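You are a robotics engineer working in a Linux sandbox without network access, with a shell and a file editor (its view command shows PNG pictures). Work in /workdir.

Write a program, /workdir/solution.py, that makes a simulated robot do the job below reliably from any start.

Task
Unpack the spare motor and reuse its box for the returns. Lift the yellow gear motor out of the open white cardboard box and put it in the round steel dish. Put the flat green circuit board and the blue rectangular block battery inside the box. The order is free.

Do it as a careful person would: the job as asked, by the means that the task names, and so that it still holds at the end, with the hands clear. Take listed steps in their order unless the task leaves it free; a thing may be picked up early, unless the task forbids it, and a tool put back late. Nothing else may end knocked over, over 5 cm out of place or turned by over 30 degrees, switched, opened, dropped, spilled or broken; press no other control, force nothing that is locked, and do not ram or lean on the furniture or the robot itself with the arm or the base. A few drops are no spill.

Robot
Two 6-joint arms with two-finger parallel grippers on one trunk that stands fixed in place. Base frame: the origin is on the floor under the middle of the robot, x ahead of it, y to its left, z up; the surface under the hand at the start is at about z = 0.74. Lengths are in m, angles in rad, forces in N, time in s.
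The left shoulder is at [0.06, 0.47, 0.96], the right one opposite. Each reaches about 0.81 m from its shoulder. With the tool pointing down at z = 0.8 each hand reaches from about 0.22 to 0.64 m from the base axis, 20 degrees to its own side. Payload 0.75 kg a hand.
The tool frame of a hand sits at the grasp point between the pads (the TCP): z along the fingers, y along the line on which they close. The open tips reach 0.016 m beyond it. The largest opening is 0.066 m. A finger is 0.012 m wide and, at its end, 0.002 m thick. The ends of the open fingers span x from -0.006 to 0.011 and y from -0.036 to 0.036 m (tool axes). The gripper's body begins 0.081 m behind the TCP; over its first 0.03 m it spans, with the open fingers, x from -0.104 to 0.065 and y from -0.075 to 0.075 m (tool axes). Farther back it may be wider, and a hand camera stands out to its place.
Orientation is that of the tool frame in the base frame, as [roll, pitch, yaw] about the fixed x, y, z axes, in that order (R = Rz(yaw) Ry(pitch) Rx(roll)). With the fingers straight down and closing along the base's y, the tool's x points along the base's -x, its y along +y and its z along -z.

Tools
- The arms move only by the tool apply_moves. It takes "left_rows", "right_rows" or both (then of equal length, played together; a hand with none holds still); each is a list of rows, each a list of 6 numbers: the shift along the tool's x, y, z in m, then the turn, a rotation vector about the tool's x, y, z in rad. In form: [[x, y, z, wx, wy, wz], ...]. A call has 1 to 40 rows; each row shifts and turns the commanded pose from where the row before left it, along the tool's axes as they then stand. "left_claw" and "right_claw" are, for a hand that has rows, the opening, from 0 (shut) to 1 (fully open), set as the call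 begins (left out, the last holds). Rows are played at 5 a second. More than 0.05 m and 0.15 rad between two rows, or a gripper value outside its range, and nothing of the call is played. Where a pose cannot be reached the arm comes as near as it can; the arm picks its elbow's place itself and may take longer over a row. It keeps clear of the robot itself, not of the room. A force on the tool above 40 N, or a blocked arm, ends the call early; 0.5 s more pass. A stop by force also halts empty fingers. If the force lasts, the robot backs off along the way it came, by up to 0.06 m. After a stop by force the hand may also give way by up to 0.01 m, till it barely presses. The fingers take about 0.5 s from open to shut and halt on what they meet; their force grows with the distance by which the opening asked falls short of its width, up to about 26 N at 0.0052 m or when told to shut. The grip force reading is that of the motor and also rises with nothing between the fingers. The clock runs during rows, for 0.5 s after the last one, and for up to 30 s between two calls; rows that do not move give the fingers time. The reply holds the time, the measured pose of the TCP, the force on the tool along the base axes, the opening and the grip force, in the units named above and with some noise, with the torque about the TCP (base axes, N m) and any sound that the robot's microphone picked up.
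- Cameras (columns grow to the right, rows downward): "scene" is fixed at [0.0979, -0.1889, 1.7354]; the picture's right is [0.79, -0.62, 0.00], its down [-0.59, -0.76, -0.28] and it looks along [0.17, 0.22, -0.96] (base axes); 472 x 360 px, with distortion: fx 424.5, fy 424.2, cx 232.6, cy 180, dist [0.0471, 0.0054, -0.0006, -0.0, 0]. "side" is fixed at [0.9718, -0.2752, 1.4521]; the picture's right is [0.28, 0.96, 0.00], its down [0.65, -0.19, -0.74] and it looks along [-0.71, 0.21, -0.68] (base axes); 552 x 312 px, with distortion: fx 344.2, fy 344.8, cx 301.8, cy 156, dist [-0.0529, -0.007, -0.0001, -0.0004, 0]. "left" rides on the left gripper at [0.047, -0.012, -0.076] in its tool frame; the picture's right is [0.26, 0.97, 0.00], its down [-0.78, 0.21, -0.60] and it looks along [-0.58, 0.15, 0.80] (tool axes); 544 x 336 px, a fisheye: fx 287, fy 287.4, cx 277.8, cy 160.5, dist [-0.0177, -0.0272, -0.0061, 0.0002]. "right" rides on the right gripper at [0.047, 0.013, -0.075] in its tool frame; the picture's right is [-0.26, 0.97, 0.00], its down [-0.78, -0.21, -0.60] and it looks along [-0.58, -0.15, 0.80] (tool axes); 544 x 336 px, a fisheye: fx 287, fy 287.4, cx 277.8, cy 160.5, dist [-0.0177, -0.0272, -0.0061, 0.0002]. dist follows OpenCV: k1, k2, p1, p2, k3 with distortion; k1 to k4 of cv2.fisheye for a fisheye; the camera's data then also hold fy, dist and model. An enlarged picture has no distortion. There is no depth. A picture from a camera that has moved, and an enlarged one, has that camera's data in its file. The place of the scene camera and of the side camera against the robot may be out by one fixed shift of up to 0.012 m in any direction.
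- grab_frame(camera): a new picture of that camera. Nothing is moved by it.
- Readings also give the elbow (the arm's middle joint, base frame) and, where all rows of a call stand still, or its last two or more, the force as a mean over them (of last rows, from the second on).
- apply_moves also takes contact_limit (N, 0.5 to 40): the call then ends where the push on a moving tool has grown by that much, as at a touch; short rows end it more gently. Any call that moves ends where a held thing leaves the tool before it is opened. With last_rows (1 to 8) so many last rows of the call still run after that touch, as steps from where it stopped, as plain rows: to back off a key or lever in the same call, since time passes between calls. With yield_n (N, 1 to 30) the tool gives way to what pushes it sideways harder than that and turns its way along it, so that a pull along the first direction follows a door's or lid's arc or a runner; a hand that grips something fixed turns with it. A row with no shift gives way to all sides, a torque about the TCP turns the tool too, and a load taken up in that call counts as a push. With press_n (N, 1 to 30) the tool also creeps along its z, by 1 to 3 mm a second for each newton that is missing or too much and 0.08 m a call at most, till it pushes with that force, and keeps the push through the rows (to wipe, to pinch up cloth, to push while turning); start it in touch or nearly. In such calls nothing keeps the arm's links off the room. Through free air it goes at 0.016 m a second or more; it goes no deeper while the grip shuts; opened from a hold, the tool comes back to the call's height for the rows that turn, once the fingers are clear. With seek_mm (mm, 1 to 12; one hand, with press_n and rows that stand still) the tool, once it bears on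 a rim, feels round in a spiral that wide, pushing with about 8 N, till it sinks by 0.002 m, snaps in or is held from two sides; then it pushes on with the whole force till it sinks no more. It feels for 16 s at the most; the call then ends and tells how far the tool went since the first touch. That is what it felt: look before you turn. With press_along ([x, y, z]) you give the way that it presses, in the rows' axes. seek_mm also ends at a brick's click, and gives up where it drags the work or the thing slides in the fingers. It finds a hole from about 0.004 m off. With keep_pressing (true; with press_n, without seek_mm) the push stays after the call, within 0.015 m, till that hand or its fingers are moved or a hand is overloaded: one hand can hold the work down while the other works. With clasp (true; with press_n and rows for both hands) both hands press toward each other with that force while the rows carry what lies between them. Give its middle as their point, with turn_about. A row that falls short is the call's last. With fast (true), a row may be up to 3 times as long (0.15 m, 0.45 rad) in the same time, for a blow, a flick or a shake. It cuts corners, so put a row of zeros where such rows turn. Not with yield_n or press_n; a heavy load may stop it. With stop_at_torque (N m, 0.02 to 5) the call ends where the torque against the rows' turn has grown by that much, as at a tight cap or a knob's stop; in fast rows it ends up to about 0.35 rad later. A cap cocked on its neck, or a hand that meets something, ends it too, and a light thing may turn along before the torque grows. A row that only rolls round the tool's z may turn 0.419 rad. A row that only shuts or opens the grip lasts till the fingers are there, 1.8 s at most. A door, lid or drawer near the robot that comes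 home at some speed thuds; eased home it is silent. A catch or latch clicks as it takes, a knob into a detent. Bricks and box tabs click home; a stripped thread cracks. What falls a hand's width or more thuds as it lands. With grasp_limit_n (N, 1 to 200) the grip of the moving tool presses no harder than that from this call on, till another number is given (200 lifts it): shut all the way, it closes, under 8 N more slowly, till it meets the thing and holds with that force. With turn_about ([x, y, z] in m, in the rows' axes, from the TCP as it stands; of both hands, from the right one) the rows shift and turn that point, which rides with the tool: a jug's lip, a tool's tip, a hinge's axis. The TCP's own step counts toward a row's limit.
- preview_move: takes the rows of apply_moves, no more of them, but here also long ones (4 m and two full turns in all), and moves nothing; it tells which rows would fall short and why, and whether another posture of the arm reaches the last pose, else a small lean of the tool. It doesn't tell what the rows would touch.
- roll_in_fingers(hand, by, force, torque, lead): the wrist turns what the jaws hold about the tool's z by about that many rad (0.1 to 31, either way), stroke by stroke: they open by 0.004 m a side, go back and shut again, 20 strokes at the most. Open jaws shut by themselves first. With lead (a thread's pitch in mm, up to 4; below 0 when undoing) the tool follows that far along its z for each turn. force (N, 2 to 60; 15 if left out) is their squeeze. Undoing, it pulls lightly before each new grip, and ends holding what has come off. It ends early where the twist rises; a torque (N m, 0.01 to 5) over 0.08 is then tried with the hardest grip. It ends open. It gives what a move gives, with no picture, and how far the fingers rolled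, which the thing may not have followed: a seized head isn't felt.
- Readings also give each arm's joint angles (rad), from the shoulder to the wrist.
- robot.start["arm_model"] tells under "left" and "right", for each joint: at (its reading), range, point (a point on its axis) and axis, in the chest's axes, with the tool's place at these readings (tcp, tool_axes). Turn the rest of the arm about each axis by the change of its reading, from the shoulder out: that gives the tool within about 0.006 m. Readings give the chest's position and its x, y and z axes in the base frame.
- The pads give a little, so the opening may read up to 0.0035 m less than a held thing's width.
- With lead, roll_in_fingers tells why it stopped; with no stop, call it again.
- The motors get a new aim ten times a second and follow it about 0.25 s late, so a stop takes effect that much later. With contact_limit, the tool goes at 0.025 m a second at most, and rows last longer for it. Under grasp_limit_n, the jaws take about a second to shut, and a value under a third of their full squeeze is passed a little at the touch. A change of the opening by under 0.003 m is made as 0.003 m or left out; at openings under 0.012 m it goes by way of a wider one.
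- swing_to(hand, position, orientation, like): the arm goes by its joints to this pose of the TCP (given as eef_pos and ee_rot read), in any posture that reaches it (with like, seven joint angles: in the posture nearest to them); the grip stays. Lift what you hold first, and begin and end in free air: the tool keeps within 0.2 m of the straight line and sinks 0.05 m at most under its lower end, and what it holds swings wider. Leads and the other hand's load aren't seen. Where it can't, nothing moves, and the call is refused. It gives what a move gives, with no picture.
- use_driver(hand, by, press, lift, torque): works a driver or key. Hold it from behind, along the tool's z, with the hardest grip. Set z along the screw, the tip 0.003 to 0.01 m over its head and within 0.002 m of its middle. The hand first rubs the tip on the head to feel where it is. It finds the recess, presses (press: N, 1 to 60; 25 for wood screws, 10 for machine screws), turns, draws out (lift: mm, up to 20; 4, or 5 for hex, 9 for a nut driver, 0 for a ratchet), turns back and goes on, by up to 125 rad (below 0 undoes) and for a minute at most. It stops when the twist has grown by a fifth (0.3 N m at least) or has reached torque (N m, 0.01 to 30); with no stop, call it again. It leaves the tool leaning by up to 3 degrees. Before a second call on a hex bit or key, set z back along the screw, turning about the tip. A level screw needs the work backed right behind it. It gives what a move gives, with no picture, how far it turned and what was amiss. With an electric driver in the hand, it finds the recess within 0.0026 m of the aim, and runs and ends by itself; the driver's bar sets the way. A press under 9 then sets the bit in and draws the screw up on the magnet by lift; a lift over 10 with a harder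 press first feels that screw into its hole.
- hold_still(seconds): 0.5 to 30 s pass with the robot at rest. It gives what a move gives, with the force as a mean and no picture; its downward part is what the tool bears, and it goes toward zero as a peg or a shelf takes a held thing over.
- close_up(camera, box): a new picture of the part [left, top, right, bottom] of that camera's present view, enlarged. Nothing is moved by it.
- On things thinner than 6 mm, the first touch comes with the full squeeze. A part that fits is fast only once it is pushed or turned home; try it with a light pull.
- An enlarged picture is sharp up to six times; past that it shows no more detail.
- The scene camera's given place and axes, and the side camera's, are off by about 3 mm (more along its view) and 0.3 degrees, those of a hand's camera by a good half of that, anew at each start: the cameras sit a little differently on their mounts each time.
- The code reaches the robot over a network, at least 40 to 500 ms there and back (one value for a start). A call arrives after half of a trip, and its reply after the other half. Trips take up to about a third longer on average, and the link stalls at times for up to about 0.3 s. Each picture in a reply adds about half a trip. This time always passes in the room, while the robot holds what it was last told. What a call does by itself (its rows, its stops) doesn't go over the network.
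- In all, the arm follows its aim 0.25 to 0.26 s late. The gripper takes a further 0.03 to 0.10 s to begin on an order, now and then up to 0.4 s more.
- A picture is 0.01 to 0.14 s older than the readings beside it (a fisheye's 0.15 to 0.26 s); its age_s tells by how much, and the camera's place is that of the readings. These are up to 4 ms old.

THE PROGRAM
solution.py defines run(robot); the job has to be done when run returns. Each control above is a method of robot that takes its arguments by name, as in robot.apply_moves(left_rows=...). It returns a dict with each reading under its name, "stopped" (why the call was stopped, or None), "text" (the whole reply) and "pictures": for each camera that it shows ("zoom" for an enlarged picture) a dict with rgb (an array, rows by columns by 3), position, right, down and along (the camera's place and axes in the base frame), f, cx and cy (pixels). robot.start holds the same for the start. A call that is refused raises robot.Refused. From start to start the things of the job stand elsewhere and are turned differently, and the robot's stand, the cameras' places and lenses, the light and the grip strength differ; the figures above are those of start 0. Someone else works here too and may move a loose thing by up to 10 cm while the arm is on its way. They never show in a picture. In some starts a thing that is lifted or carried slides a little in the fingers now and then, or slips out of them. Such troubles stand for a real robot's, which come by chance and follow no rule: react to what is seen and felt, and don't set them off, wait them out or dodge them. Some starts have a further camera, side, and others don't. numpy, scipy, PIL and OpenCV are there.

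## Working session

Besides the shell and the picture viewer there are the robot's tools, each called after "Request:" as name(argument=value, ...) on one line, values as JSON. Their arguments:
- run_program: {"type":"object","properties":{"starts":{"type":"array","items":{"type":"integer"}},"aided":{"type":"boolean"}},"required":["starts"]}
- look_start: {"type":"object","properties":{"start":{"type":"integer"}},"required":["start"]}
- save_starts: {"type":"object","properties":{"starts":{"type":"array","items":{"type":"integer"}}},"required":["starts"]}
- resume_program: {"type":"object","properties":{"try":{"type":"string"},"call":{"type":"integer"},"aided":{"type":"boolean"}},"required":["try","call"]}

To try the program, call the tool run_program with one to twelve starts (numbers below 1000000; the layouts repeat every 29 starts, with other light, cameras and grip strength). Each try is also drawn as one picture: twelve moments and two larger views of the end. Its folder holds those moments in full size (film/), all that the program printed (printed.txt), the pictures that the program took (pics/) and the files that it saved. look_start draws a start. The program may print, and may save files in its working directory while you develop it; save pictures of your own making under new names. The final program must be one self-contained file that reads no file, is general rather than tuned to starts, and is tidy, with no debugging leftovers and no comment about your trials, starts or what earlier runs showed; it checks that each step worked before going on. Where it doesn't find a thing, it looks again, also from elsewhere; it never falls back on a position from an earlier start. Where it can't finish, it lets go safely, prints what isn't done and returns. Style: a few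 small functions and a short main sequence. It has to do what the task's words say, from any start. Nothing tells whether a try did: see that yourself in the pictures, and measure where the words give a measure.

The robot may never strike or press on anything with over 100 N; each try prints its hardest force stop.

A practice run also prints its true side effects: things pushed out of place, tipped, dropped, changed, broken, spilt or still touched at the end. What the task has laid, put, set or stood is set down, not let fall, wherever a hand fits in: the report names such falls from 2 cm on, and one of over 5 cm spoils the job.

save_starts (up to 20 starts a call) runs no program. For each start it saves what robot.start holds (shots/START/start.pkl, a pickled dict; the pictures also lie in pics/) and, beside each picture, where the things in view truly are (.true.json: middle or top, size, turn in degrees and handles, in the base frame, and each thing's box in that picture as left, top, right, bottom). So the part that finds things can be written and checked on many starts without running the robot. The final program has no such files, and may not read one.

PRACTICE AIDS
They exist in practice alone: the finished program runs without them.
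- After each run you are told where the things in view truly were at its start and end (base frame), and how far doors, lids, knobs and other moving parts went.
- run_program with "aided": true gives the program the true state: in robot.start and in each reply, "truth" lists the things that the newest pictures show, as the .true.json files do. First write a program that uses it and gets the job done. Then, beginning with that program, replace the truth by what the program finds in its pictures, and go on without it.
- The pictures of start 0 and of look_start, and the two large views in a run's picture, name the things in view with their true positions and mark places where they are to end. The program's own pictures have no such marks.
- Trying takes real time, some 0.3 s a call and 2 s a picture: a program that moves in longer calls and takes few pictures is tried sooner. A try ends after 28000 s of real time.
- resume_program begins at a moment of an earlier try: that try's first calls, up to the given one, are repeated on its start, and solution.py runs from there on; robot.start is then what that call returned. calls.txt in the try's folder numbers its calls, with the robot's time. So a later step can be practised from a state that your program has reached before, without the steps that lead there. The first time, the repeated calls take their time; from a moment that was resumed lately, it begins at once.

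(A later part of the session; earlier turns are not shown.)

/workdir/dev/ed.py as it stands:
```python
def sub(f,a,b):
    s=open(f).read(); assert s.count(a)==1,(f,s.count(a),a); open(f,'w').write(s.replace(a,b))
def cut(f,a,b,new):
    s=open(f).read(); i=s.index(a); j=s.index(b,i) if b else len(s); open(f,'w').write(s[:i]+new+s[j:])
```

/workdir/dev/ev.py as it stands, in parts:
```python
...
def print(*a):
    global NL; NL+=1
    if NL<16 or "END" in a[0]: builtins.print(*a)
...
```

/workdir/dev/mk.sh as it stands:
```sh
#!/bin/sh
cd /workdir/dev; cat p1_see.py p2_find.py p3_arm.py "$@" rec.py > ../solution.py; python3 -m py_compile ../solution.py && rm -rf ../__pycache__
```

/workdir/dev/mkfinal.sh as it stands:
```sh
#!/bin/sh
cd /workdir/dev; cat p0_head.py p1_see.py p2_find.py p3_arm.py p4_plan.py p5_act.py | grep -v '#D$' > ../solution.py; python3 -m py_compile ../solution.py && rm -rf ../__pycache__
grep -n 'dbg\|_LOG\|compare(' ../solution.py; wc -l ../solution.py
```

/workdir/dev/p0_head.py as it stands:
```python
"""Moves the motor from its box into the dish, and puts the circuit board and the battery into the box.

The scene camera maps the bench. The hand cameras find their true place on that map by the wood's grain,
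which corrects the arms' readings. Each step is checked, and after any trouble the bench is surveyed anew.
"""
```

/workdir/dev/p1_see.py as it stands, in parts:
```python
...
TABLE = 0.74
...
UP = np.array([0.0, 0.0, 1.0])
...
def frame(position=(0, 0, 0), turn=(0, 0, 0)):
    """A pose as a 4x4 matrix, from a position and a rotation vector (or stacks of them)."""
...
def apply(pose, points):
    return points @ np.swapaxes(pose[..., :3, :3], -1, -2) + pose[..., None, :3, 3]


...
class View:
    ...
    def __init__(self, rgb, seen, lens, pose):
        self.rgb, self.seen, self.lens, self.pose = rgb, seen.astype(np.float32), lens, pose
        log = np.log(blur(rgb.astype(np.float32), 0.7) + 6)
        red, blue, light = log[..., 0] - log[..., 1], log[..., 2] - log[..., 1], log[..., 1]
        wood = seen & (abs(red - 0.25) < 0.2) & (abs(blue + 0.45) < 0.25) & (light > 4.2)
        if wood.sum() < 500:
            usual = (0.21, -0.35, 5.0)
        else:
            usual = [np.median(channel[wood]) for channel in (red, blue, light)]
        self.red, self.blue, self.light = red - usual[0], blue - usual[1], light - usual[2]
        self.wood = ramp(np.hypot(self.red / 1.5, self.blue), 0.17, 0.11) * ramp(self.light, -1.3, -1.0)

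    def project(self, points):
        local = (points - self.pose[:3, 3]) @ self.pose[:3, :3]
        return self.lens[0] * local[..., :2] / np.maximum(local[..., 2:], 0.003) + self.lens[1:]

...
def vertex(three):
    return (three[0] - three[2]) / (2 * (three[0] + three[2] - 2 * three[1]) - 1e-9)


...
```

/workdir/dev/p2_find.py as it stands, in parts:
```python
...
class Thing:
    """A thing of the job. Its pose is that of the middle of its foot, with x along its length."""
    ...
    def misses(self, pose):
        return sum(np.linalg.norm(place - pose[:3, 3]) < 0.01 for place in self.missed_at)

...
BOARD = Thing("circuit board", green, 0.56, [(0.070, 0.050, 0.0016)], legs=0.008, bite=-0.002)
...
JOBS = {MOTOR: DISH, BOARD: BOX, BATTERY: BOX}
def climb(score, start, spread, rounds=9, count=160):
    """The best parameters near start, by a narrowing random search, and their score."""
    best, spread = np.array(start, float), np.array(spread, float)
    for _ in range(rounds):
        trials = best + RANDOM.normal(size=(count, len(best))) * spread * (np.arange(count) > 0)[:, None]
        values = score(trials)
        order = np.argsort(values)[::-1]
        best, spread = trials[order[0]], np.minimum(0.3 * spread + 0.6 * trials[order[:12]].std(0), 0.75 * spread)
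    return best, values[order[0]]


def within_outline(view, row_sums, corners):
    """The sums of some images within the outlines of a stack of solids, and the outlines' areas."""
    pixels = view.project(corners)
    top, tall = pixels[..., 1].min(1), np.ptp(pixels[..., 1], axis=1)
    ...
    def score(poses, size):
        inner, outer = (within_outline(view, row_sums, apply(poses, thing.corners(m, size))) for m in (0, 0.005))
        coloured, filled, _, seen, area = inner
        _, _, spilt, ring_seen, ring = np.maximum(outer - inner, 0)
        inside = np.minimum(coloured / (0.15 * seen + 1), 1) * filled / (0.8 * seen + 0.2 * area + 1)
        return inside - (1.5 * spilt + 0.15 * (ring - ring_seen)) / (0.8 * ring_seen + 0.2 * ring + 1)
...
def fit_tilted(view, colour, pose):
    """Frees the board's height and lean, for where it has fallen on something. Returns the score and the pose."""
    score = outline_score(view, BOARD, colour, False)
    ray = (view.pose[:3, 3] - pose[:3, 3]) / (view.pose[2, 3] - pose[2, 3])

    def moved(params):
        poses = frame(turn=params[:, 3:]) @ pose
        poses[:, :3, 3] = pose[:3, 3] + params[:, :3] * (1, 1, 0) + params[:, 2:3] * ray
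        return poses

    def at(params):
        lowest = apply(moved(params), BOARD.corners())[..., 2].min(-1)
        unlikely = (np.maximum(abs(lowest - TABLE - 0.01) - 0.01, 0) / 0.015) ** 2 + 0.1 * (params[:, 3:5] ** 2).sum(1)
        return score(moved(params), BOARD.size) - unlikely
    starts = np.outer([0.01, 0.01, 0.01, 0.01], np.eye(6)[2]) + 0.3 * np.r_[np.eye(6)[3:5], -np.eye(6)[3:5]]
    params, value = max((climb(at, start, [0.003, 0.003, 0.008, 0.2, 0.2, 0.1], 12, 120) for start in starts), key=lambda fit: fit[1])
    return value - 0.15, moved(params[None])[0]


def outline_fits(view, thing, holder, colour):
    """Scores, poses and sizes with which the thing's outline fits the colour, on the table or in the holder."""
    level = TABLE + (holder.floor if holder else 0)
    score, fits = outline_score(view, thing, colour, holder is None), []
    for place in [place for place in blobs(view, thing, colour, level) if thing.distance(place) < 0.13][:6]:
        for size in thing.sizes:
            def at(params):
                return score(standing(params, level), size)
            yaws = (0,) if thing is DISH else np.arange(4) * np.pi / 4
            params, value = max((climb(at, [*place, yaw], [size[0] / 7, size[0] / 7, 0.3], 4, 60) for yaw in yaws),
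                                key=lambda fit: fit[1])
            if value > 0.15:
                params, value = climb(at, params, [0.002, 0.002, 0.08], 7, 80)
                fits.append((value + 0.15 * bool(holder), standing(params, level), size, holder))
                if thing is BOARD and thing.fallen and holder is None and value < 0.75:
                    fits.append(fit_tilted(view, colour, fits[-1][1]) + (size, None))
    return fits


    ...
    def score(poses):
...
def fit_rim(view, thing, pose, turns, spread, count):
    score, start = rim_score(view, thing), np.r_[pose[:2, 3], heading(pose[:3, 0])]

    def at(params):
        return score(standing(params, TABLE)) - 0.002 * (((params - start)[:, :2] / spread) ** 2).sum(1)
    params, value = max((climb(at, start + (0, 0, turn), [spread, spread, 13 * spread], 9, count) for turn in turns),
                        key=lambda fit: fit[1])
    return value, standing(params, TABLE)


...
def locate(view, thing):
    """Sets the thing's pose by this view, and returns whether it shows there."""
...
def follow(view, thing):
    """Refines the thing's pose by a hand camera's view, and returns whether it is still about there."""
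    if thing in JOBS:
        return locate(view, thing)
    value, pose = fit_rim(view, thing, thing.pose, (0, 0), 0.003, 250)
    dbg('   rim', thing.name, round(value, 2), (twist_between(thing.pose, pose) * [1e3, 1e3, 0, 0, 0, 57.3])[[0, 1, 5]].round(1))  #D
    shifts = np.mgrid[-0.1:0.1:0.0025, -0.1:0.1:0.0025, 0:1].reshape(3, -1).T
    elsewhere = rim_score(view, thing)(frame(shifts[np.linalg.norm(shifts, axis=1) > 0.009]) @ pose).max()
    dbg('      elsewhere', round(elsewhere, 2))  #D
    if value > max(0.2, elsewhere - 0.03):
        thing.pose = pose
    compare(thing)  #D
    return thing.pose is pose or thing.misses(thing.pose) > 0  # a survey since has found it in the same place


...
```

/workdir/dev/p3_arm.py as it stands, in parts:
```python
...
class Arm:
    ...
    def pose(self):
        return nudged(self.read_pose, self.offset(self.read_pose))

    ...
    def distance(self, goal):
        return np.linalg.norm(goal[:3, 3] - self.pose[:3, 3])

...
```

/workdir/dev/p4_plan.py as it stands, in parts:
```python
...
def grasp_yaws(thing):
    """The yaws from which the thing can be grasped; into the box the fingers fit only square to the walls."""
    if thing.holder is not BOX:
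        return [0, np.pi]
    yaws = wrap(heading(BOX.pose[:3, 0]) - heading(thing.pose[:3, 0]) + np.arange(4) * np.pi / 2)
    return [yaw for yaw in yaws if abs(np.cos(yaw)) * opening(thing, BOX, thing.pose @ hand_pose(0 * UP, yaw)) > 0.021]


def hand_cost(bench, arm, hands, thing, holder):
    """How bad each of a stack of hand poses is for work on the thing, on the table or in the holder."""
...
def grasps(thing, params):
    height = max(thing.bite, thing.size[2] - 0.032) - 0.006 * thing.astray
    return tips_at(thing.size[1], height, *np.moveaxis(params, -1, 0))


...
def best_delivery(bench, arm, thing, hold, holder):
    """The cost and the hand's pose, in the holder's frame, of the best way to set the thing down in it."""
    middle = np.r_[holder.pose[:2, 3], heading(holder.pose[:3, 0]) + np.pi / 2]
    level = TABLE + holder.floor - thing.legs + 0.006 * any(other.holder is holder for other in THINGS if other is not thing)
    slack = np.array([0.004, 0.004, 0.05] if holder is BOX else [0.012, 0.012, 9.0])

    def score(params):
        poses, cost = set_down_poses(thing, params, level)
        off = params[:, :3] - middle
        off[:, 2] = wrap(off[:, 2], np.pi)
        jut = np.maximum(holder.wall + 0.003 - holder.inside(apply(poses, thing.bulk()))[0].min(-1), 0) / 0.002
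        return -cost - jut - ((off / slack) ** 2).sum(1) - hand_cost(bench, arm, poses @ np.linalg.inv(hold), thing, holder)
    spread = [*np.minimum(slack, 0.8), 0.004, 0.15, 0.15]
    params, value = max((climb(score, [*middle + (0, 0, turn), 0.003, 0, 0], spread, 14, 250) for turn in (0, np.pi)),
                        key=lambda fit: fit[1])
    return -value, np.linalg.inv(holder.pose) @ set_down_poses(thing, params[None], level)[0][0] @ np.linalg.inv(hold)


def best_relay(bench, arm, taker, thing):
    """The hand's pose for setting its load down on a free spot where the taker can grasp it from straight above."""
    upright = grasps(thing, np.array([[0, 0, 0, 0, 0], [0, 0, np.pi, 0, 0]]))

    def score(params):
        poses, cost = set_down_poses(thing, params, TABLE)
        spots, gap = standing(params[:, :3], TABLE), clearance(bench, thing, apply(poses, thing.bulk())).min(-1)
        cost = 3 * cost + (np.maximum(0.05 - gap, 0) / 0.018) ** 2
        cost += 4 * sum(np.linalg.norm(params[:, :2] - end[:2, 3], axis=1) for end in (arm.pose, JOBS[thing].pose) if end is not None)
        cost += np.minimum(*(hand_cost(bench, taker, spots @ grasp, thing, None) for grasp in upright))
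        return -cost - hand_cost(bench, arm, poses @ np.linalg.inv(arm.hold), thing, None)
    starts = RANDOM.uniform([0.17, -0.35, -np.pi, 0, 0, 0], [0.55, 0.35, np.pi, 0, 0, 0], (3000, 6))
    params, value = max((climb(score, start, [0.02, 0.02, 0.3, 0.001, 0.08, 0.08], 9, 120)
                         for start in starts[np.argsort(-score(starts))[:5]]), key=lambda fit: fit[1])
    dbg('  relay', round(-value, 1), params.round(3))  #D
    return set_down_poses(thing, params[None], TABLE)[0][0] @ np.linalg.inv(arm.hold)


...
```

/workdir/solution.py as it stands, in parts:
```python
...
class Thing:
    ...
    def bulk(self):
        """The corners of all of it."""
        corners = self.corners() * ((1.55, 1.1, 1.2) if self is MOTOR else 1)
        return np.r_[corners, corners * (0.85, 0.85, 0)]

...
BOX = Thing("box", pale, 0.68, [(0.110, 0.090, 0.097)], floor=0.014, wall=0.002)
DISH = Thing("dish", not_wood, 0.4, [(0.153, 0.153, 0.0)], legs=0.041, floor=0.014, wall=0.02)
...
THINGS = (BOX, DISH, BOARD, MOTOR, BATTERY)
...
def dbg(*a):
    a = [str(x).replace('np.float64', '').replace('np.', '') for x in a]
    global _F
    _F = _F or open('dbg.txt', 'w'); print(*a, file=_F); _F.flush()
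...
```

View /workdir/dev/h.png

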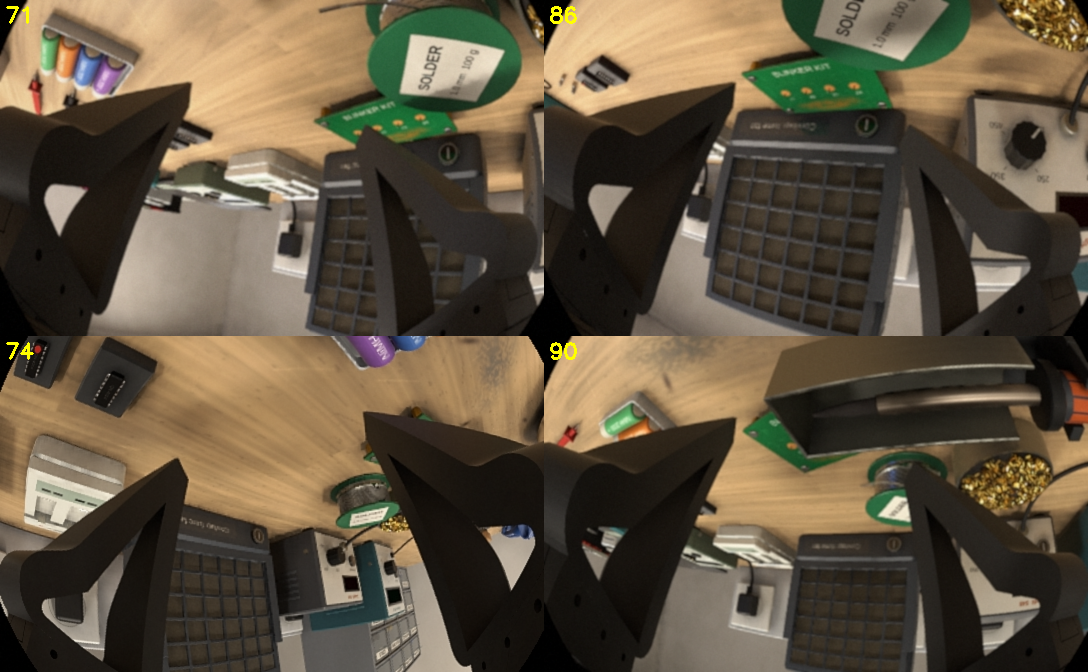

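```bash
cd /workdir/dev; python3 - <<'E'
from ed import *
sub('p2_find.py','''    """Refines the thing's pose by a hand camera's view, and returns whether it is still about there."""
    if thing in JOBS:
        return locate(view, thing)
''','''    """Refines the thing's pose by a hand camera's view, and returns whether it is still about there.

    Where it was missed before and a survey has found it in the same place since, it is only hidden from this view.
    """
    if thing in JOBS:
        return locate(view, thing) or thing.misses(thing.pose) > 1
''')
sub('p2_find.py',"""thing.misses(thing.pose) > 0  # a survey since has found it in the same place""","""thing.misses(thing.pose) > 0""")
E
./mk.sh p4_plan.py p5_act.py; python3 ev.py 047_start187 | cut -c1-200; grep "TROUBLE\|gripped\|depth" ../runs/047_start187/dbg.txt; grep -h "depth motor" ../runs/047*/dbg.txt | awk '{printf "%s ",$3}'
```

```text
047_start187 279
  hold motor@37 w21.3 f25 rel[11. -1. 11.]: end 40 6s 
  moved motor calls 40 41 by 24mm 33deg to [0.352, -0.099, 0.778] 93 hand 52>56mm
  moved motor calls 64 65 by 17mm 93deg to [0.347, -0.098, 0.762] 144 hand 49>36mm
  moved motor calls 65 66 by 4mm -9deg to [0.349, -0.095, 0.762] 153 hand 49>37mm
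  moved motor calls 66 67 by 6mm -1deg to [0.352, -0.1, 0.762] 157 hand 39>41mm
  moved box calls 66 67 by 7mm 0deg to [0.332, -0.092, 0.788] 0 hand 28>37mm
  moved motor calls 96 97 by 6mm 12deg to [0.348, -0.102, 0.765] 104 hand 31>18mm
  moved motor calls 97 98 by 2mm 9deg to [0.347, -0.103, 0.763] 108 hand 13>11mm
  hold motor@99 w21.9 f25 rel[ 8. -3.  6.]: 102:[ 8. -3. 12.] t85 105:[ 5.  0. 13.] t88 114:[5. 1. 6.] t91 end 116 24s 
  hold motor@137 w21.0 f25 rel[21. -1.  6.]: 142:[21. -2.  4.] t81 144:[18.  1.  4.] t81 end 160 30s 
  hold board@178 w48.9 f25 rel[ 7.  5. 11.]: end 181 4s SLIP
  hold board@204 w48.9 f25 rel[ 8.  4. 12.]: 209:[ 8.  4. 16.] t7 213:[ 6.  0. 16.] t11 end 228 32s 
  hold batt@251 w16.8 f25 rel[1. 2. 8.]: 256:[-2. -1.  8.] t1 end 271 26s 
  END {'motor': ([0.27, 0.23, 0.767], 107), 'board': ([0.333, -0.094, 0.755], 14), 'box': ([0.334, -0.094, 0.788], 0), 'batt': ([0.334, -0.092, 0.785], 3), 'dish': ([0.282, 0.227, 0.761], 0)}
  depth motor -0.9
  gripped motor 0.0213
TROUBLE 41 the motor slipped out of the fingers
TROUBLE 69 something is in the hand's way
  depth motor 0.3
  gripped motor 0.0219
TROUBLE 125 the motor lies otherwise than it did
  depth motor -0.9
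  gripped motor 0.021
  depth circuit board 2.5
  gripped circuit board 0.0489
TROUBLE 181 the circuit board slipped out of the fingers
  depth circuit board 3.5
  gripped circuit board 0.0489
  depth battery -0.2
  gripped battery 0.0168
-1.0 -5.0 -0.9 0.3 -0.9 -0.4 0.1 2.5 -1.6 0.9 0.2 -1.6 -0.3 -0.5 1.6 
```

Request:
run_program(starts=[190,193], aided=true)

```text
start 190: the program ran to its end; ended at 299 s after 200 calls; force stops 0; side effects: none; picture: runs/048_start190/film.png
truly, at the start (base frame, m): gear motor middle [0.381, -0.04, 0.766], turned -66.0 degrees; parts dish top [0.358, 0.242, 0.754], turned 5.0 degrees; blinker kit board middle [0.613, 0.059, 0.746], turned 90.0 degrees; spares box middle [0.382, -0.037, 0.788], turned -66.0 degrees; block battery middle [0.243, -0.25, 0.764], turned 125.0 degrees; foam pad middle [0.382, -0.037, 0.748], turned -66.0 degrees; red probe middle [0.478, -0.115, 0.745], turned -90.0 degrees; steel parts dish middle [0.358, 0.242, 0.761], turned 5.0 degrees; black probe middle [0.52, -0.115, 0.745], turned -90.0 degrees; green rechargeable cell middle [0.496, 0.0, 0.748], turned -90.0 degrees; red test lead middle [0.49, -0.294, 0.746]; soldering iron middle [0.506, 0.236, 0.78], turned -90.0 degrees; orange rechargeable cell middle [0.511, 0.0, 0.748], turned -90.0 degrees; black test lead plug middle [0.56, -0.28, 0.779], turned -90.0 degrees; blue rechargeable cell middle [0.526, 0.0, 0.748], turned -90.0 degrees; black test lead middle [0.552, -0.228, 0.746]
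truly, at the end (base frame, m): gear motor middle [0.371, 0.24, 0.766], turned 35.0 degrees; parts dish top [0.358, 0.242, 0.754], turned 5.0 degrees; blinker kit board middle [0.381, -0.04, 0.756], turned -153.0 degrees; spares box middle [0.376, -0.033, 0.788], turned -65.0 degrees; block battery middle [0.365, -0.036, 0.782], turned 26.0 degrees; spares box lid middle [0.33, -0.4, 0.744], turned -90.0 degrees; supply lead plug middle [0.513, 0.469, 0.768], turned -90.0 degrees; steel parts dish middle [0.358, 0.242, 0.761], turned 5.0 degrees; LED lamp board middle [0.505, 0.45, 0.749], turned -90.0 degrees; nail brush middle [0.5, 0.62, 0.757], turned -80.0 degrees; microfibre cloth middle [0.339, 0.758, 0.761], its own corners [[0.384, 0.861, 0.743], [0.42, 0.745, 0.743], [0.289, 0.628, 0.743], [0.339, 0.817, 0.804]], 28% lying open; push switch middle [0.557, -0.578, 0.779], turned -180.0 degrees; soldering iron middle [0.506, 0.236, 0.78], turned -90.0 degrees; red test lead middle [0.49, -0.294, 0.746]
truly, parts that move: switch plunger slides from 0 (shut) to 2 (open) mm: -0 at the start, -0 to -0 on the way, -0 at the end; meter dial turns from 0 (shut) to 270 (open) degrees: 0 at the start, 0 to 0 on the way, 0 at the end; motor axle turns from 0 (shut) to 360 (open) degrees: -0 at the start, -0 to -0 on the way, -0 at the end; heat dial turns from 0 (shut) to 270 (open) degrees: 0 at the start, 0 to 0 on the way, 0 at the end; station power key slides from 0 (shut) to 2 (open) mm: -0 at the start, -0 to -0 on the way, -0 at the end; fan power key slides from 0 (shut) to 2 (open) mm: -0 at the start, -0 to -0 on the way, -0 at the end
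Trouble: the circuit board lies otherwise than it did.

start 193: the program ran to its end; ended at 344 s after 198 calls; force stops 0; side effects: none; picture: runs/048_start193/film.png
truly, at the start (base frame, m): gear motor middle [0.279, -0.044, 0.766], turned 104.0 degrees; parts dish top [0.322, 0.122, 0.754], turned -168.0 degrees; blinker kit board middle [0.552, -0.015, 0.746], turned 100.0 degrees; spares box middle [0.278, -0.047, 0.788], turned 104.0 degrees; block battery middle [0.344, -0.189, 0.764], turned -108.0 degrees; foam pad middle [0.278, -0.047, 0.748], turned 104.0 degrees; red probe middle [0.428, -0.165, 0.745], turned -90.0 degrees; steel parts dish middle [0.322, 0.122, 0.761], turned -168.0 degrees; black probe middle [0.47, -0.165, 0.745], turned -90.0 degrees; green rechargeable cell middle [0.446, -0.05, 0.748], turned -90.0 degrees; orange rechargeable cell middle [0.461, -0.05, 0.748], turned -90.0 degrees; blue rechargeable cell middle [0.476, -0.05, 0.748], turned -90.0 degrees; cell tray middle [0.47, -0.05, 0.744], turned -90.0 degrees; purple rechargeable cell middle [0.491, -0.05, 0.748], turned -90.0 degrees; black test lead middle [0.502, -0.278, 0.746]; soldering iron middle [0.456, 0.186, 0.78], turned -90.0 degrees
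truly, at the end (base frame, m): gear motor middle [0.317, 0.129, 0.766], turned -150.0 degrees; parts dish top [0.322, 0.122, 0.754], turned -168.0 degrees; blinker kit board middle [0.278, -0.046, 0.753], turned 15.0 degrees; spares box middle [0.278, -0.047, 0.788], turned 104.0 degrees; block battery middle [0.282, -0.078, 0.761], turned -166.0 degrees; spares box lid middle [0.28, -0.45, 0.744], turned -90.0 degrees; supply lead plug middle [0.463, 0.419, 0.768], turned -90.0 degrees; nail brush middle [0.45, 0.57, 0.757], turned -80.0 degrees; microfibre cloth middle [0.289, 0.708, 0.761], its own corners [[0.334, 0.811, 0.743], [0.37, 0.695, 0.743], [0.239, 0.578, 0.743], [0.289, 0.767, 0.804]], 28% lying open; LED lamp board middle [0.455, 0.4, 0.749], turned -90.0 degrees; red test lead middle [0.44, -0.344, 0.746]; red test lead plug middle [0.51, -0.36, 0.779], turned -90.0 degrees; black test lead plug middle [0.51, -0.33, 0.779], turned -90.0 degrees; push switch middle [0.507, -0.628, 0.779], turned -180.0 degrees; push switch middle [0.52, -0.629, 0.777], turned 7.0 degrees; push switch middle [0.508, -0.644, 0.774], turned 118.0 degrees
truly, parts that move: voltage dial turns from 0 (shut) to 270 (open) degrees: 0 at the start, 0 to 0 on the way, 0 at the end; heat dial turns from 0 (shut) to 270 (open) degrees: 0 at the start, 0 to 0 on the way, 0 at the end; station power key slides from 0 (shut) to 2 (open) mm: -0 at the start, -0 to -0 on the way, -0 at the end; meter dial turns from 0 (shut) to 270 (open) degrees: 0 at the start, 0 to 0 on the way, 0 at the end; motor axle turns from 0 (shut) to 360 (open) degrees: -0 at the start, -0 to -0 on the way, -0 at the end; fan rotor turns from 0 (shut) to 360 (open) degrees: 0 at the start, 0 to 0 on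 the way, 0 at the end
Trouble: the fingers are so low that they would pinch the foam pad.
```

Request:
resume_program(try="047_start190", call=72, aided=true)

```text
start 190: the program ran to its end; ended at 456 s after 218 calls; force stops 0; side effects: none; picture: runs/049_start190/film.png
truly, at the start (base frame, m): gear motor middle [0.381, -0.04, 0.766], turned -66.0 degrees; parts dish top [0.358, 0.242, 0.754], turned 5.0 degrees; blinker kit board middle [0.613, 0.059, 0.746], turned 90.0 degrees; spares box middle [0.382, -0.037, 0.788], turned -66.0 degrees; block battery middle [0.243, -0.25, 0.764], turned 125.0 degrees; foam pad middle [0.382, -0.037, 0.748], turned -66.0 degrees; red probe middle [0.478, -0.115, 0.745], turned -90.0 degrees; steel parts dish middle [0.358, 0.242, 0.761], turned 5.0 degrees; black probe middle [0.52, -0.115, 0.745], turned -90.0 degrees; green rechargeable cell middle [0.496, 0.0, 0.748], turned -90.0 degrees; red test lead middle [0.49, -0.294, 0.746]; soldering iron middle [0.506, 0.236, 0.78], turned -90.0 degrees; orange rechargeable cell middle [0.511, 0.0, 0.748], turned -90.0 degrees; black test lead plug middle [0.56, -0.28, 0.779], turned -90.0 degrees; blue rechargeable cell middle [0.526, 0.0, 0.748], turned -90.0 degrees; black test lead middle [0.552, -0.228, 0.746]
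truly, at the end (base frame, m): gear motor middle [0.371, 0.242, 0.766], turned 48.0 degrees; parts dish top [0.358, 0.242, 0.754], turned 5.0 degrees; blinker kit board middle [0.382, -0.034, 0.755], turned 25.0 degrees; spares box middle [0.38, -0.036, 0.788], turned -67.0 degrees; block battery middle [0.382, -0.034, 0.785], turned 23.0 degrees; spares box lid middle [0.33, -0.4, 0.744], turned -90.0 degrees; supply lead plug middle [0.513, 0.469, 0.768], turned -90.0 degrees; steel parts dish middle [0.358, 0.242, 0.761], turned 5.0 degrees; LED lamp board middle [0.505, 0.45, 0.749], turned -90.0 degrees; nail brush middle [0.5, 0.62, 0.757], turned -80.0 degrees; microfibre cloth middle [0.339, 0.758, 0.761], its own corners [[0.384, 0.861, 0.743], [0.42, 0.745, 0.743], [0.289, 0.628, 0.743], [0.339, 0.817, 0.804]], 28% lying open; push switch middle [0.557, -0.578, 0.779], turned -180.0 degrees; red test lead middle [0.49, -0.294, 0.746]; soldering iron middle [0.506, 0.236, 0.78], turned -90.0 degrees; push switch middle [0.558, -0.594, 0.774], turned 118.0 degrees
truly, parts that move: meter dial turns from 0 (shut) to 270 (open) degrees: 0 at the start, 0 to 0 on the way, 0 at the end; heat dial turns from 0 (shut) to 270 (open) degrees: 0 at the start, 0 to 0 on the way, 0 at the end; station power key slides from 0 (shut) to 2 (open) mm: -0 at the start, -0 to -0 on the way, -0 at the end; switch plunger slides from 0 (shut) to 2 (open) mm: -0 at the start, -0 to -0 on the way, -0 at the end; motor axle turns from 0 (shut) to 360 (open) degrees: -0 at the start, -0 to -0 on the way, -0 at the end; voltage dial turns from 0 (shut) to 270 (open) degrees: 0 at the start, 0 to 0 on the way, 0 at the end; fan power key slides from 0 (shut) to 2 (open) mm: -0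 at the start, -0 to -0 on the way, -0 at the end
Trouble: the circuit board doesn't show where it was.
Trouble: the circuit board doesn't show where it was.
```

```bash
cd /workdir/dev; ./mkfinal.sh; cd ..; python3 -m pyflakes solution.py 2>&1 | head; awk 'length>120 {print FILENAME": "FNR": "length}' solution.py | wc -l; awk 'length>125 {print FNR": "length": "$0}' solution.py; grep -n "open(\|pickle\|truth\|print(" solution.py; python3 - <<'E'
import ast,collections
t=ast.parse(open('solution.py').read())
names=collections.Counter(n.id for n in ast.walk(t) if isinstance(n,ast.Name) and isinstance(n.ctx,ast.Load))
attrs=collections.Counter(n.attr for n in ast.walk(t) if isinstance(n,ast.Attribute) and isinstance(n.ctx,ast.Load))
for n in ast.walk(t):
    if isinstance(n,(ast.FunctionDef,ast.ClassDef)) and not names[n.name] and not attrs[n.name]: print('unused def',n.name)
    if isinstance(n,ast.FunctionDef):
        st={x.id for x in ast.walk(n) if isinstance(x,ast.Name) and isinstance(x.ctx,ast.Store)}|{a.arg for a in n.args.args}
        ld={x.id for x in ast.walk(n) if isinstance(x,ast.Name) and isinstance(x.ctx,ast.Load)}
        if st-ld-{'_','self'}: print('unused in',n.name,st-ld-{'_','self'})
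        if n.end_lineno-n.lineno>22: print('long',n.name,n.end_lineno-n.lineno)
for n in t.body:
    if isinstance(n,ast.Assign):
        for x in n.targets:
            if isinstance(x,ast.Name) and not names[x.id]: print('unused const',x.id)
for n in ast.walk(t):
    if isinstance(n,ast.Attribute) and isinstance(n.ctx,ast.Store) and not attrs[n.attr]: print('unused attr',n.attr)
E
```

```text
1215 ../solution.py
python3.13: No module named pyflakes
19
338: 127: BATTERY = Thing("battery", blue, 0.62, [(0.0265, 0.0175, 0.046), (0.046, 0.0265, 0.0175), (0.046, 0.0175, 0.0265)], bite=0.004)
421: 134:     params, value = max((climb(at, start, [0.003, 0.003, 0.008, 0.2, 0.2, 0.1], 12, 120) for start in starts), key=lambda fit: fit[1])
512: 127:         fits = [(value + 0.15 * (thing.distance(pose[:2, 3]) < thing.size[0] / 2), pose, *rest) for value, pose, *rest in fits]
620: 126:         joints = np.r_[np.cross(axes, tcp - [self.shoulder, self.shoulder, elbow, wrist, wrist, wrist]).T, np.transpose(axes)]
838: 127:     return poses, (params[:, 3] ** 2 + pressed ** 2) / 0.01 ** 2 + lean ** 2 * (thing.size[2] / 0.007 + 1) + (lean / 0.42) ** 4
867: 134:         cost += 4 * sum(np.linalg.norm(params[:, :2] - end[:2, 3], axis=1) for end in (arm.pose, JOBS[thing].pose) if end is not None)
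895: 131:     costs = np.maximum(*(hand_cost(bench, arm, end @ hands, BOARD, None) for end in (frame(spot), frame(spot + pull, UP * sweep))))
1089: 130:         for yaw, slide in [(yaw, False) for yaw in grasp_yaws(thing)] + [(outward, True)] * (thing is BOARD and not thing.holder):
1187:        print(f"Trouble: {trouble}.")
1215:        print(f"Not done: the {thing.name} isn't in the {JOBS[thing].name}.")
long rim_score 25
unused in best_relay {'value'}
unused def run
unused def __init__
unused def __init__
unused def __init__
unused def __init__
unused attr rgb
```

```bash
cd /workdir/dev; cp ../solution.py final_050_pre.py; python3 - <<'E'
from ed import *
sub('p1_see.py',"""        self.rgb, self.seen, self.lens, self.pose = rgb, seen.astype(np.float32), lens, pose
""","""        self.seen, self.lens, self.pose = seen.astype(np.float32), lens, pose
        self.rgb = rgb  #D
""")
sub('p2_find.py','''    return best, values[order[0]]
''','''    return best, values[order[0]]


def best_climb(score, starts, *settings):
    return max((climb(score, start, *settings) for start in starts), key=lambda result: result[1])
''')
sub('p2_find.py',"""    starts = np.outer([0.01, 0.01, 0.01, 0.01], np.eye(6)[2]) + 0.3 * np.r_[np.eye(6)[3:5], -np.eye(6)[3:5]]
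    params, value = max((climb(at, start, [0.003, 0.003, 0.008, 0.2, 0.2, 0.1], 12, 120) for start in starts), key=lambda fit: fit[1])
""","""    starts = [[0, 0, 0.01, *lean, 0] for lean in ((0.3, 0), (0, 0.3), (-0.3, 0), (0, -0.3))]
    params, value = best_climb(at, starts, [0.003, 0.003, 0.008, 0.2, 0.2, 0.1], 12, 120)
""")
sub('p2_find.py',"""            params, value = max((climb(at, [*place, yaw], [size[0] / 7, size[0] / 7, 0.3], 4, 60) for yaw in yaws),
                                key=lambda fit: fit[1])
""","""            params, value = best_climb(at, [[*place, yaw] for yaw in yaws], [size[0] / 7, size[0] / 7, 0.3], 4, 60)
""")
sub('p2_find.py',"""    params, value = max((climb(at, start + (0, 0, turn), [spread, spread, 13 * spread], 9, count) for turn in turns),
                        key=lambda fit: fit[1])
""","""    params, value = best_climb(at, [start + (0, 0, turn) for turn in turns], [spread, spread, 13 * spread], 9, count)
""")
sub('p4_plan.py',"""    params, value = max((climb(score, [*middle + (0, 0, turn), 0.003, 0, 0], spread, 14, 250) for turn in (0, np.pi)),
                        key=lambda fit: fit[1])
""","""    params, value = best_climb(score, [[*middle + (0, 0, turn), 0.003, 0, 0] for turn in (0, np.pi)], spread, 14, 250)
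""")
sub('p4_plan.py',"""    params, value = max((climb(score, start, [0.02, 0.02, 0.3, 0.001, 0.08, 0.08], 9, 120)
                         for start in starts[np.argsort(-score(starts))[:5]]), key=lambda fit: fit[1])
    dbg('  relay', round(-value, 1), params.round(3))  #D
""","""    params, _ = best_climb(score, starts[np.argsort(-score(starts))[:5]], [0.02, 0.02, 0.3, 0.001, 0.08, 0.08], 9, 120)
    dbg('  relay', round(-_, 1), params.round(3))  #D
""")
sub('p2_find.py',"""BATTERY = Thing("battery", blue, 0.62, [(0.0265, 0.0175, 0.046), (0.046, 0.0265, 0.0175), (0.046, 0.0175, 0.0265)], bite=0.004)
""","""BATTERY = Thing("battery", blue, 0.62, [(0.0265, 0.0175, 0.046), (0.046, 0.0265, 0.0175), (0.046, 0.0175, 0.0265)],
                bite=0.004)
""")
sub('p2_find.py',"""        fits = [(value + 0.15 * (thing.distance(pose[:2, 3]) < thing.size[0] / 2), pose, *rest) for value, pose, *rest in fits]
""","""        fits = [(fit[0] + 0.15 * (thing.distance(fit[1][:2, 3]) < thing.size[0] / 2), *fit[1:]) for fit in fits]
""")
sub('p3_arm.py',"""        joints = np.r_[np.cross(axes, tcp - [self.shoulder, self.shoulder, elbow, wrist, wrist, wrist]).T, np.transpose(axes)]
""","""        levers = tcp - [self.shoulder, self.shoulder, elbow, wrist, wrist, wrist]
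        joints = np.r_[np.cross(axes, levers).T, np.transpose(axes)]
""")
sub('p4_plan.py',"""    return poses, (params[:, 3] ** 2 + pressed ** 2) / 0.01 ** 2 + lean ** 2 * (thing.size[2] / 0.007 + 1) + (lean / 0.42) ** 4
""","""    toppling = lean ** 2 * (thing.size[2] / 0.007 + 1) + (lean / 0.42) ** 4
    return poses, (params[:, 3] ** 2 + pressed ** 2) / 0.01 ** 2 + toppling
""")
sub('p4_plan.py',"""        cost += 4 * sum(np.linalg.norm(params[:, :2] - end[:2, 3], axis=1) for end in (arm.pose, JOBS[thing].pose) if end is not None)
""","""        cost += 4 * sum(np.linalg.norm(params[:, :2] - end, axis=1) for end in ends)
""")
sub('p4_plan.py',"""    upright = grasps(thing, np.array([[0, 0, 0, 0, 0], [0, 0, np.pi, 0, 0]]))
""","""    upright = grasps(thing, np.array([[0, 0, 0, 0, 0], [0, 0, np.pi, 0, 0]]))
    ends = [end[:2, 3] for end in (arm.pose, JOBS[thing].pose) if end is not None]
""")
sub('p4_plan.py',"""    costs = np.maximum(*(hand_cost(bench, arm, end @ hands, BOARD, None) for end in (frame(spot), frame(spot + pull, UP * sweep))))
""","""    ends = frame(spot), frame(spot + pull, UP * sweep)
    costs = np.maximum(*(hand_cost(bench, arm, end @ hands, BOARD, None) for end in ends))
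""")
sub('p5_act.py',"""        for yaw, slide in [(yaw, False) for yaw in grasp_yaws(thing)] + [(outward, True)] * (thing is BOARD and not thing.holder):
""","""        slides = [(outward, True)] if thing is BOARD and not thing.holder else []
        for yaw, slide in [(yaw, False) for yaw in grasp_yaws(thing)] + slides:
""")
E
./mkfinal.sh;  awk 'length>120 {print FNR": "length": "$0}' ../solution.py
```

```text
1221 ../solution.py
80: 123:     points = np.array([[x, width / 2 + y, z] for z, low, high, thick in sections for x in (low, high) for y in (0, thick)])
149: 122:     seen = (u > 2) & (u < columns - 3) & (v > 2) & (v < rows - 3) & (np.hypot(u - picture["cx"], v - picture["cy"]) < 272)
208: 124:                     found.append([x, y, a - search + vertex(fit[a - 1:a + 2, b]), b - search + vertex(fit[a, b - 1:b + 2])])
579: 122:         self.upper, self.fore, self.hand = np.linalg.norm(np.diff([shoulder, elbow, wrist, model["tcp"]], axis=0), axis=1)
752: 125:             cv2.fillConvexPoly(free, cv2.convexHull(view.project(apply(thing.pose, thing.bulk() * 1.1)).astype(np.int32)), 1)
849: 125:     level = TABLE + holder.floor - thing.legs + 0.006 * any(other.holder is holder for other in THINGS if other is not thing)
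857: 124:         return -cost - jut - ((off / slack) ** 2).sum(1) - hand_cost(bench, arm, poses @ np.linalg.inv(hold), thing, holder)
890: 121:     """How to slide the board round by about the angle: the cost, the hand's pose and opening, the shift and the turn."""
894: 123:     spots = apply(BOARD.pose, np.mgrid[-0.025:0.025:11j, -0.015:0.015:7j, 0:0:1j].reshape(3, -1).T)  # well inside its feet
1046: 125:     return min(((best_delivery(bench, arm, thing, hold, JOBS[thing])[0], arm) for arm in bench.arms), key=lambda way: way[0])
1167: 122:         wanted = THINGS if self.table is None else [BOX, DISH] + [thing] * all(arm.load is not thing for arm in self.arms)
```

```bash
cd /workdir/dev; python3 - <<'E'
from ed import *
sub('p1_see.py',"""    points = np.array([[x, width / 2 + y, z] for z, low, high, thick in sections for x in (low, high) for y in (0, thick)])
""","""    points = np.array([[x, width / 2 + y, z] for z, *sides, thick in sections for x in sides for y in (0, thick)])
""")
sub('p1_see.py',"""    seen = (u > 2) & (u < columns - 3) & (v > 2) & (v < rows - 3) & (np.hypot(u - picture["cx"], v - picture["cy"]) < 272)
""","""    seen = (u > 2) & (u < columns - 3) & (v > 2) & (v < rows - 3)
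    seen &= np.hypot(u - picture["cx"], v - picture["cy"]) < 272
""")
sub('p1_see.py',"""                    found.append([x, y, a - search + vertex(fit[a - 1:a + 2, b]), b - search + vertex(fit[a, b - 1:b + 2])])
""","""                    a, b = a + vertex(fit[a - 1:a + 2, b]), b + vertex(fit[a, b - 1:b + 2])
                    found.append([x, y, a - search, b - search])
""")
sub('p3_arm.py',"""        self.upper, self.fore, self.hand = np.linalg.norm(np.diff([shoulder, elbow, wrist, model["tcp"]], axis=0), axis=1)
""","""        links = np.diff([shoulder, elbow, wrist, model["tcp"]], axis=0)
        self.upper, self.fore, self.hand = np.linalg.norm(links, axis=1)
""")
sub('p4_plan.py',"""            cv2.fillConvexPoly(free, cv2.convexHull(view.project(apply(thing.pose, thing.bulk() * 1.1)).astype(np.int32)), 1)
""","""            outline = cv2.convexHull(view.project(apply(thing.pose, thing.bulk() * 1.1)).astype(np.int32))
            cv2.fillConvexPoly(free, outline, 1)
""")
sub('p4_plan.py',"""    level = TABLE + holder.floor - thing.legs + 0.006 * any(other.holder is holder for other in THINGS if other is not thing)
""","""    filled = any(other.holder is holder for other in THINGS if other is not thing)
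    level = TABLE + holder.floor - thing.legs + 0.006 * filled
""")
sub('p4_plan.py',"""        return -cost - jut - ((off / slack) ** 2).sum(1) - hand_cost(bench, arm, poses @ np.linalg.inv(hold), thing, holder)
""","""        cost += jut + ((off / slack) ** 2).sum(1)
        return -cost - hand_cost(bench, arm, poses @ np.linalg.inv(hold), thing, holder)
""")
sub('p4_plan.py','''"""How to slide the board round by about the angle: the cost, the hand's pose and opening, the shift and the turn."""''',
 '''"""How to slide the board round by about the angle: cost, the hand's pose and opening, shift and turn."""''')
sub('p4_plan.py',"  # well inside its feet","  # within its feet")
sub('p5_act.py',"""    return min(((best_delivery(bench, arm, thing, hold, JOBS[thing])[0], arm) for arm in bench.arms), key=lambda way: way[0])
""","""    ways = [(best_delivery(bench, arm, thing, hold, JOBS[thing])[0], arm) for arm in bench.arms]
    return min(ways, key=lambda way: way[0])
""")
sub('p5_act.py',"""        wanted = THINGS if self.table is None else [BOX, DISH] + [thing] * all(arm.load is not thing for arm in self.arms)
""","""        held = any(arm.load is thing for arm in self.arms)
        wanted = THINGS if self.table is None else [BOX, DISH] + [thing] * (not held)
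""")
E
./mkfinal.sh;  awk 'length>120 {print FNR": "length": "$0}' ../solution.py; cp ../solution.py final_050.py; diff final_050_pre.py final_050.py | grep -c '^[<>]'; grep -n "#" ../solution.py | grep -v "\-\-\-\-" | sed 's/.*# /# /' | cut -c1-110
```

```text
1229 ../solution.py
72
# the part of the bench that is mapped
# side of a map cell
# the fingers' largest opening
# the score from which a fit counts
# of its coloured part, one for each way in which it can lie
# how high that part is above its foot
# how high above its foot the fingertips take it, at the least
# places where a hand camera has failed to see it
# much of the battery is label
# a thin bright line
# more of a step across it than along it
# glare may have bleached it
# from shoulder to wrist; any straighter and the joints' friction reads as a push
# How large the errors may be: joint zeros, sag of shoulder and elbow, the map's place,
# and the camera's place on the hand.
# the thing in the fingers, and its pose in the tool frame
# side of a cell of the clutter map
# x and z of the upper front edge of the robot's own beam
# how far from the shoulder the pads can press on the board
# between the ends of the pads, in the tool frame
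# from where the open hand takes a last look, in the tool frame
# the underside of the gripper and its cameras
# and the way on which it comes
# near the robot, what is that wide is the floor
# within its feet
# any flatter, and the pads' ends don't touch
# the level that fingers and loads stay above between places
# how far below the TCP a load may come to hang if it slides or pivots
# the cost of a pose that isn't worth trying
# the cost of handling a thing once more
# x, y, z, yaw of the left hand
# each way tried so far: its arm and whether it was a slide, then the hand's pose
# neither shut on anything nor wedged between the box's wallsgrep: warning: stray \ before -
grep: warning: stray \ before -
grep: warning: stray \ before -
```

Request:
run_program(starts=[200])

```text
start 200: the program ran to its end; ended at 243 s after 153 calls; force stops 0; side effects: none; picture: runs/050_start200/film.png
truly, at the start (base frame, m): gear motor middle [0.339, -0.055, 0.766], turned 70.0 degrees; parts dish top [0.285, 0.129, 0.754], turned 131.0 degrees; blinker kit board middle [0.52, -0.035, 0.746], turned -90.0 degrees; spares box middle [0.336, -0.057, 0.788], turned 70.0 degrees; block battery middle [0.226, -0.278, 0.764], turned -116.0 degrees; red probe middle [0.428, -0.215, 0.745], turned -90.0 degrees; black probe middle [0.47, -0.215, 0.745], turned -90.0 degrees; green rechargeable cell middle [0.446, -0.1, 0.748], turned -90.0 degrees; orange rechargeable cell middle [0.461, -0.1, 0.748], turned -90.0 degrees; foam pad middle [0.336, -0.057, 0.748], turned 70.0 degrees; blue rechargeable cell middle [0.476, -0.1, 0.748], turned -90.0 degrees; cell tray middle [0.47, -0.1, 0.744], turned -90.0 degrees; purple rechargeable cell middle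 [0.491, -0.1, 0.748], turned -90.0 degrees; steel parts dish middle [0.285, 0.129, 0.761], turned 131.0 degrees; black test lead middle [0.502, -0.328, 0.746]; black test lead plug middle [0.51, -0.38, 0.779], turned -90.0 degrees
truly, at the end (base frame, m): gear motor middle [0.292, 0.129, 0.766], turned 39.0 degrees; parts dish top [0.285, 0.129, 0.754], turned 131.0 degrees; blinker kit board middle [0.337, -0.054, 0.753], turned 156.0 degrees; spares box middle [0.337, -0.054, 0.788], turned 67.0 degrees; block battery middle [0.351, -0.026, 0.761], turned -24.0 degrees; spares box lid middle [0.28, -0.5, 0.744], turned -90.0 degrees; microfibre cloth middle [0.289, 0.658, 0.761], its own corners [[0.334, 0.761, 0.743], [0.37, 0.645, 0.743], [0.239, 0.528, 0.743], [0.289, 0.717, 0.804]], 28% lying open; nail brush middle [0.45, 0.52, 0.757], turned -80.0 degrees; red test lead middle [0.44, -0.394, 0.746]; supply lead plug middle [0.463, 0.369, 0.768], turned -90.0 degrees; red test lead plug middle [0.51, -0.41, 0.779], turned -90.0 degrees; black test lead plug middle [0.51, -0.38, 0.779], turned -90.0 degrees; LED lamp board middle [0.455, 0.35, 0.749], turned -90.0 degrees; cross screwdriver middle [0.525, 0.5, 0.755], turned -86.0 degrees; meter dial middle [0.56, -0.395, 0.778], turned to 0.0 degrees (shut 0.0, open 270.0); black test lead middle [0.502, -0.328, 0.746]
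truly, parts that move: meter dial turns from 0 (shut) to 270 (open) degrees: 0 at the start, 0 to 0 on the way, 0 at the end; voltage dial turns from 0 (shut) to 270 (open) degrees: 0 at the start, 0 to 0 on the way, 0 at the end; heat dial turns from 0 (shut) to 270 (open) degrees: 0 at the start, 0 to 0 on the way, 0 at the end; station power key slides from 0 (shut) to 2 (open) mm: -0 at the start, -0 to -0 on the way, -0 at the end; motor axle turns from 0 (shut) to 360 (open) degrees: -0 at the start, -0 to -0 on the way, -0 at the end; fan power key slides from 0 (shut) to 2 (open) mm: -0 at the start, -0 to -0 on the way, -0 at the end
```

```bash
cd /workdir/runs; ls 047_start187; for d in 02[0-3]* 030* 036* 039* 041* 045* 047*; do if grep -q "slipped" $d/dbg.txt 2>/dev/null; then echo "$d: $(grep -A4 'TROUBLE.*slipped' $d/dbg.txt | grep -o 'TROUBLE.*slipped' | tr '\n' ' ') gripped: $(grep -o 'gripped [a-z]*' $d/dbg.txt | awk '{printf "%s ",$2}')"; fi; done
```

```text
calls.txt
dbg.txt
film
film.png
log.pkl
pics
printed.txt
solution.py
021_start25: TROUBLE 48 the motor slipped  gripped: motor motor circuit battery 
023_start71: TROUBLE 83 the motor slipped  gripped: motor motor motor circuit battery 
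030_start112: TROUBLE 95 the circuit board slipped  gripped: motor circuit circuit battery battery 
039_start154: TROUBLE 133 the battery slipped  gripped: motor circuit battery battery 
039_start163: TROUBLE 140 the circuit board slipped  gripped: motor circuit battery 
041_start156: TROUBLE 41 the motor slipped  gripped: motor motor 
041_start159: TROUBLE 107 the circuit board slipped  gripped: motor circuit battery 
047_start187: TROUBLE 41 the motor slipped TROUBLE 181 the circuit board slipped  gripped: motor motor motor circuit circuit battery 
```

```bash
cd /workdir/dev; cmp final_050.py ../solution.py
```

```text
(no output)
```

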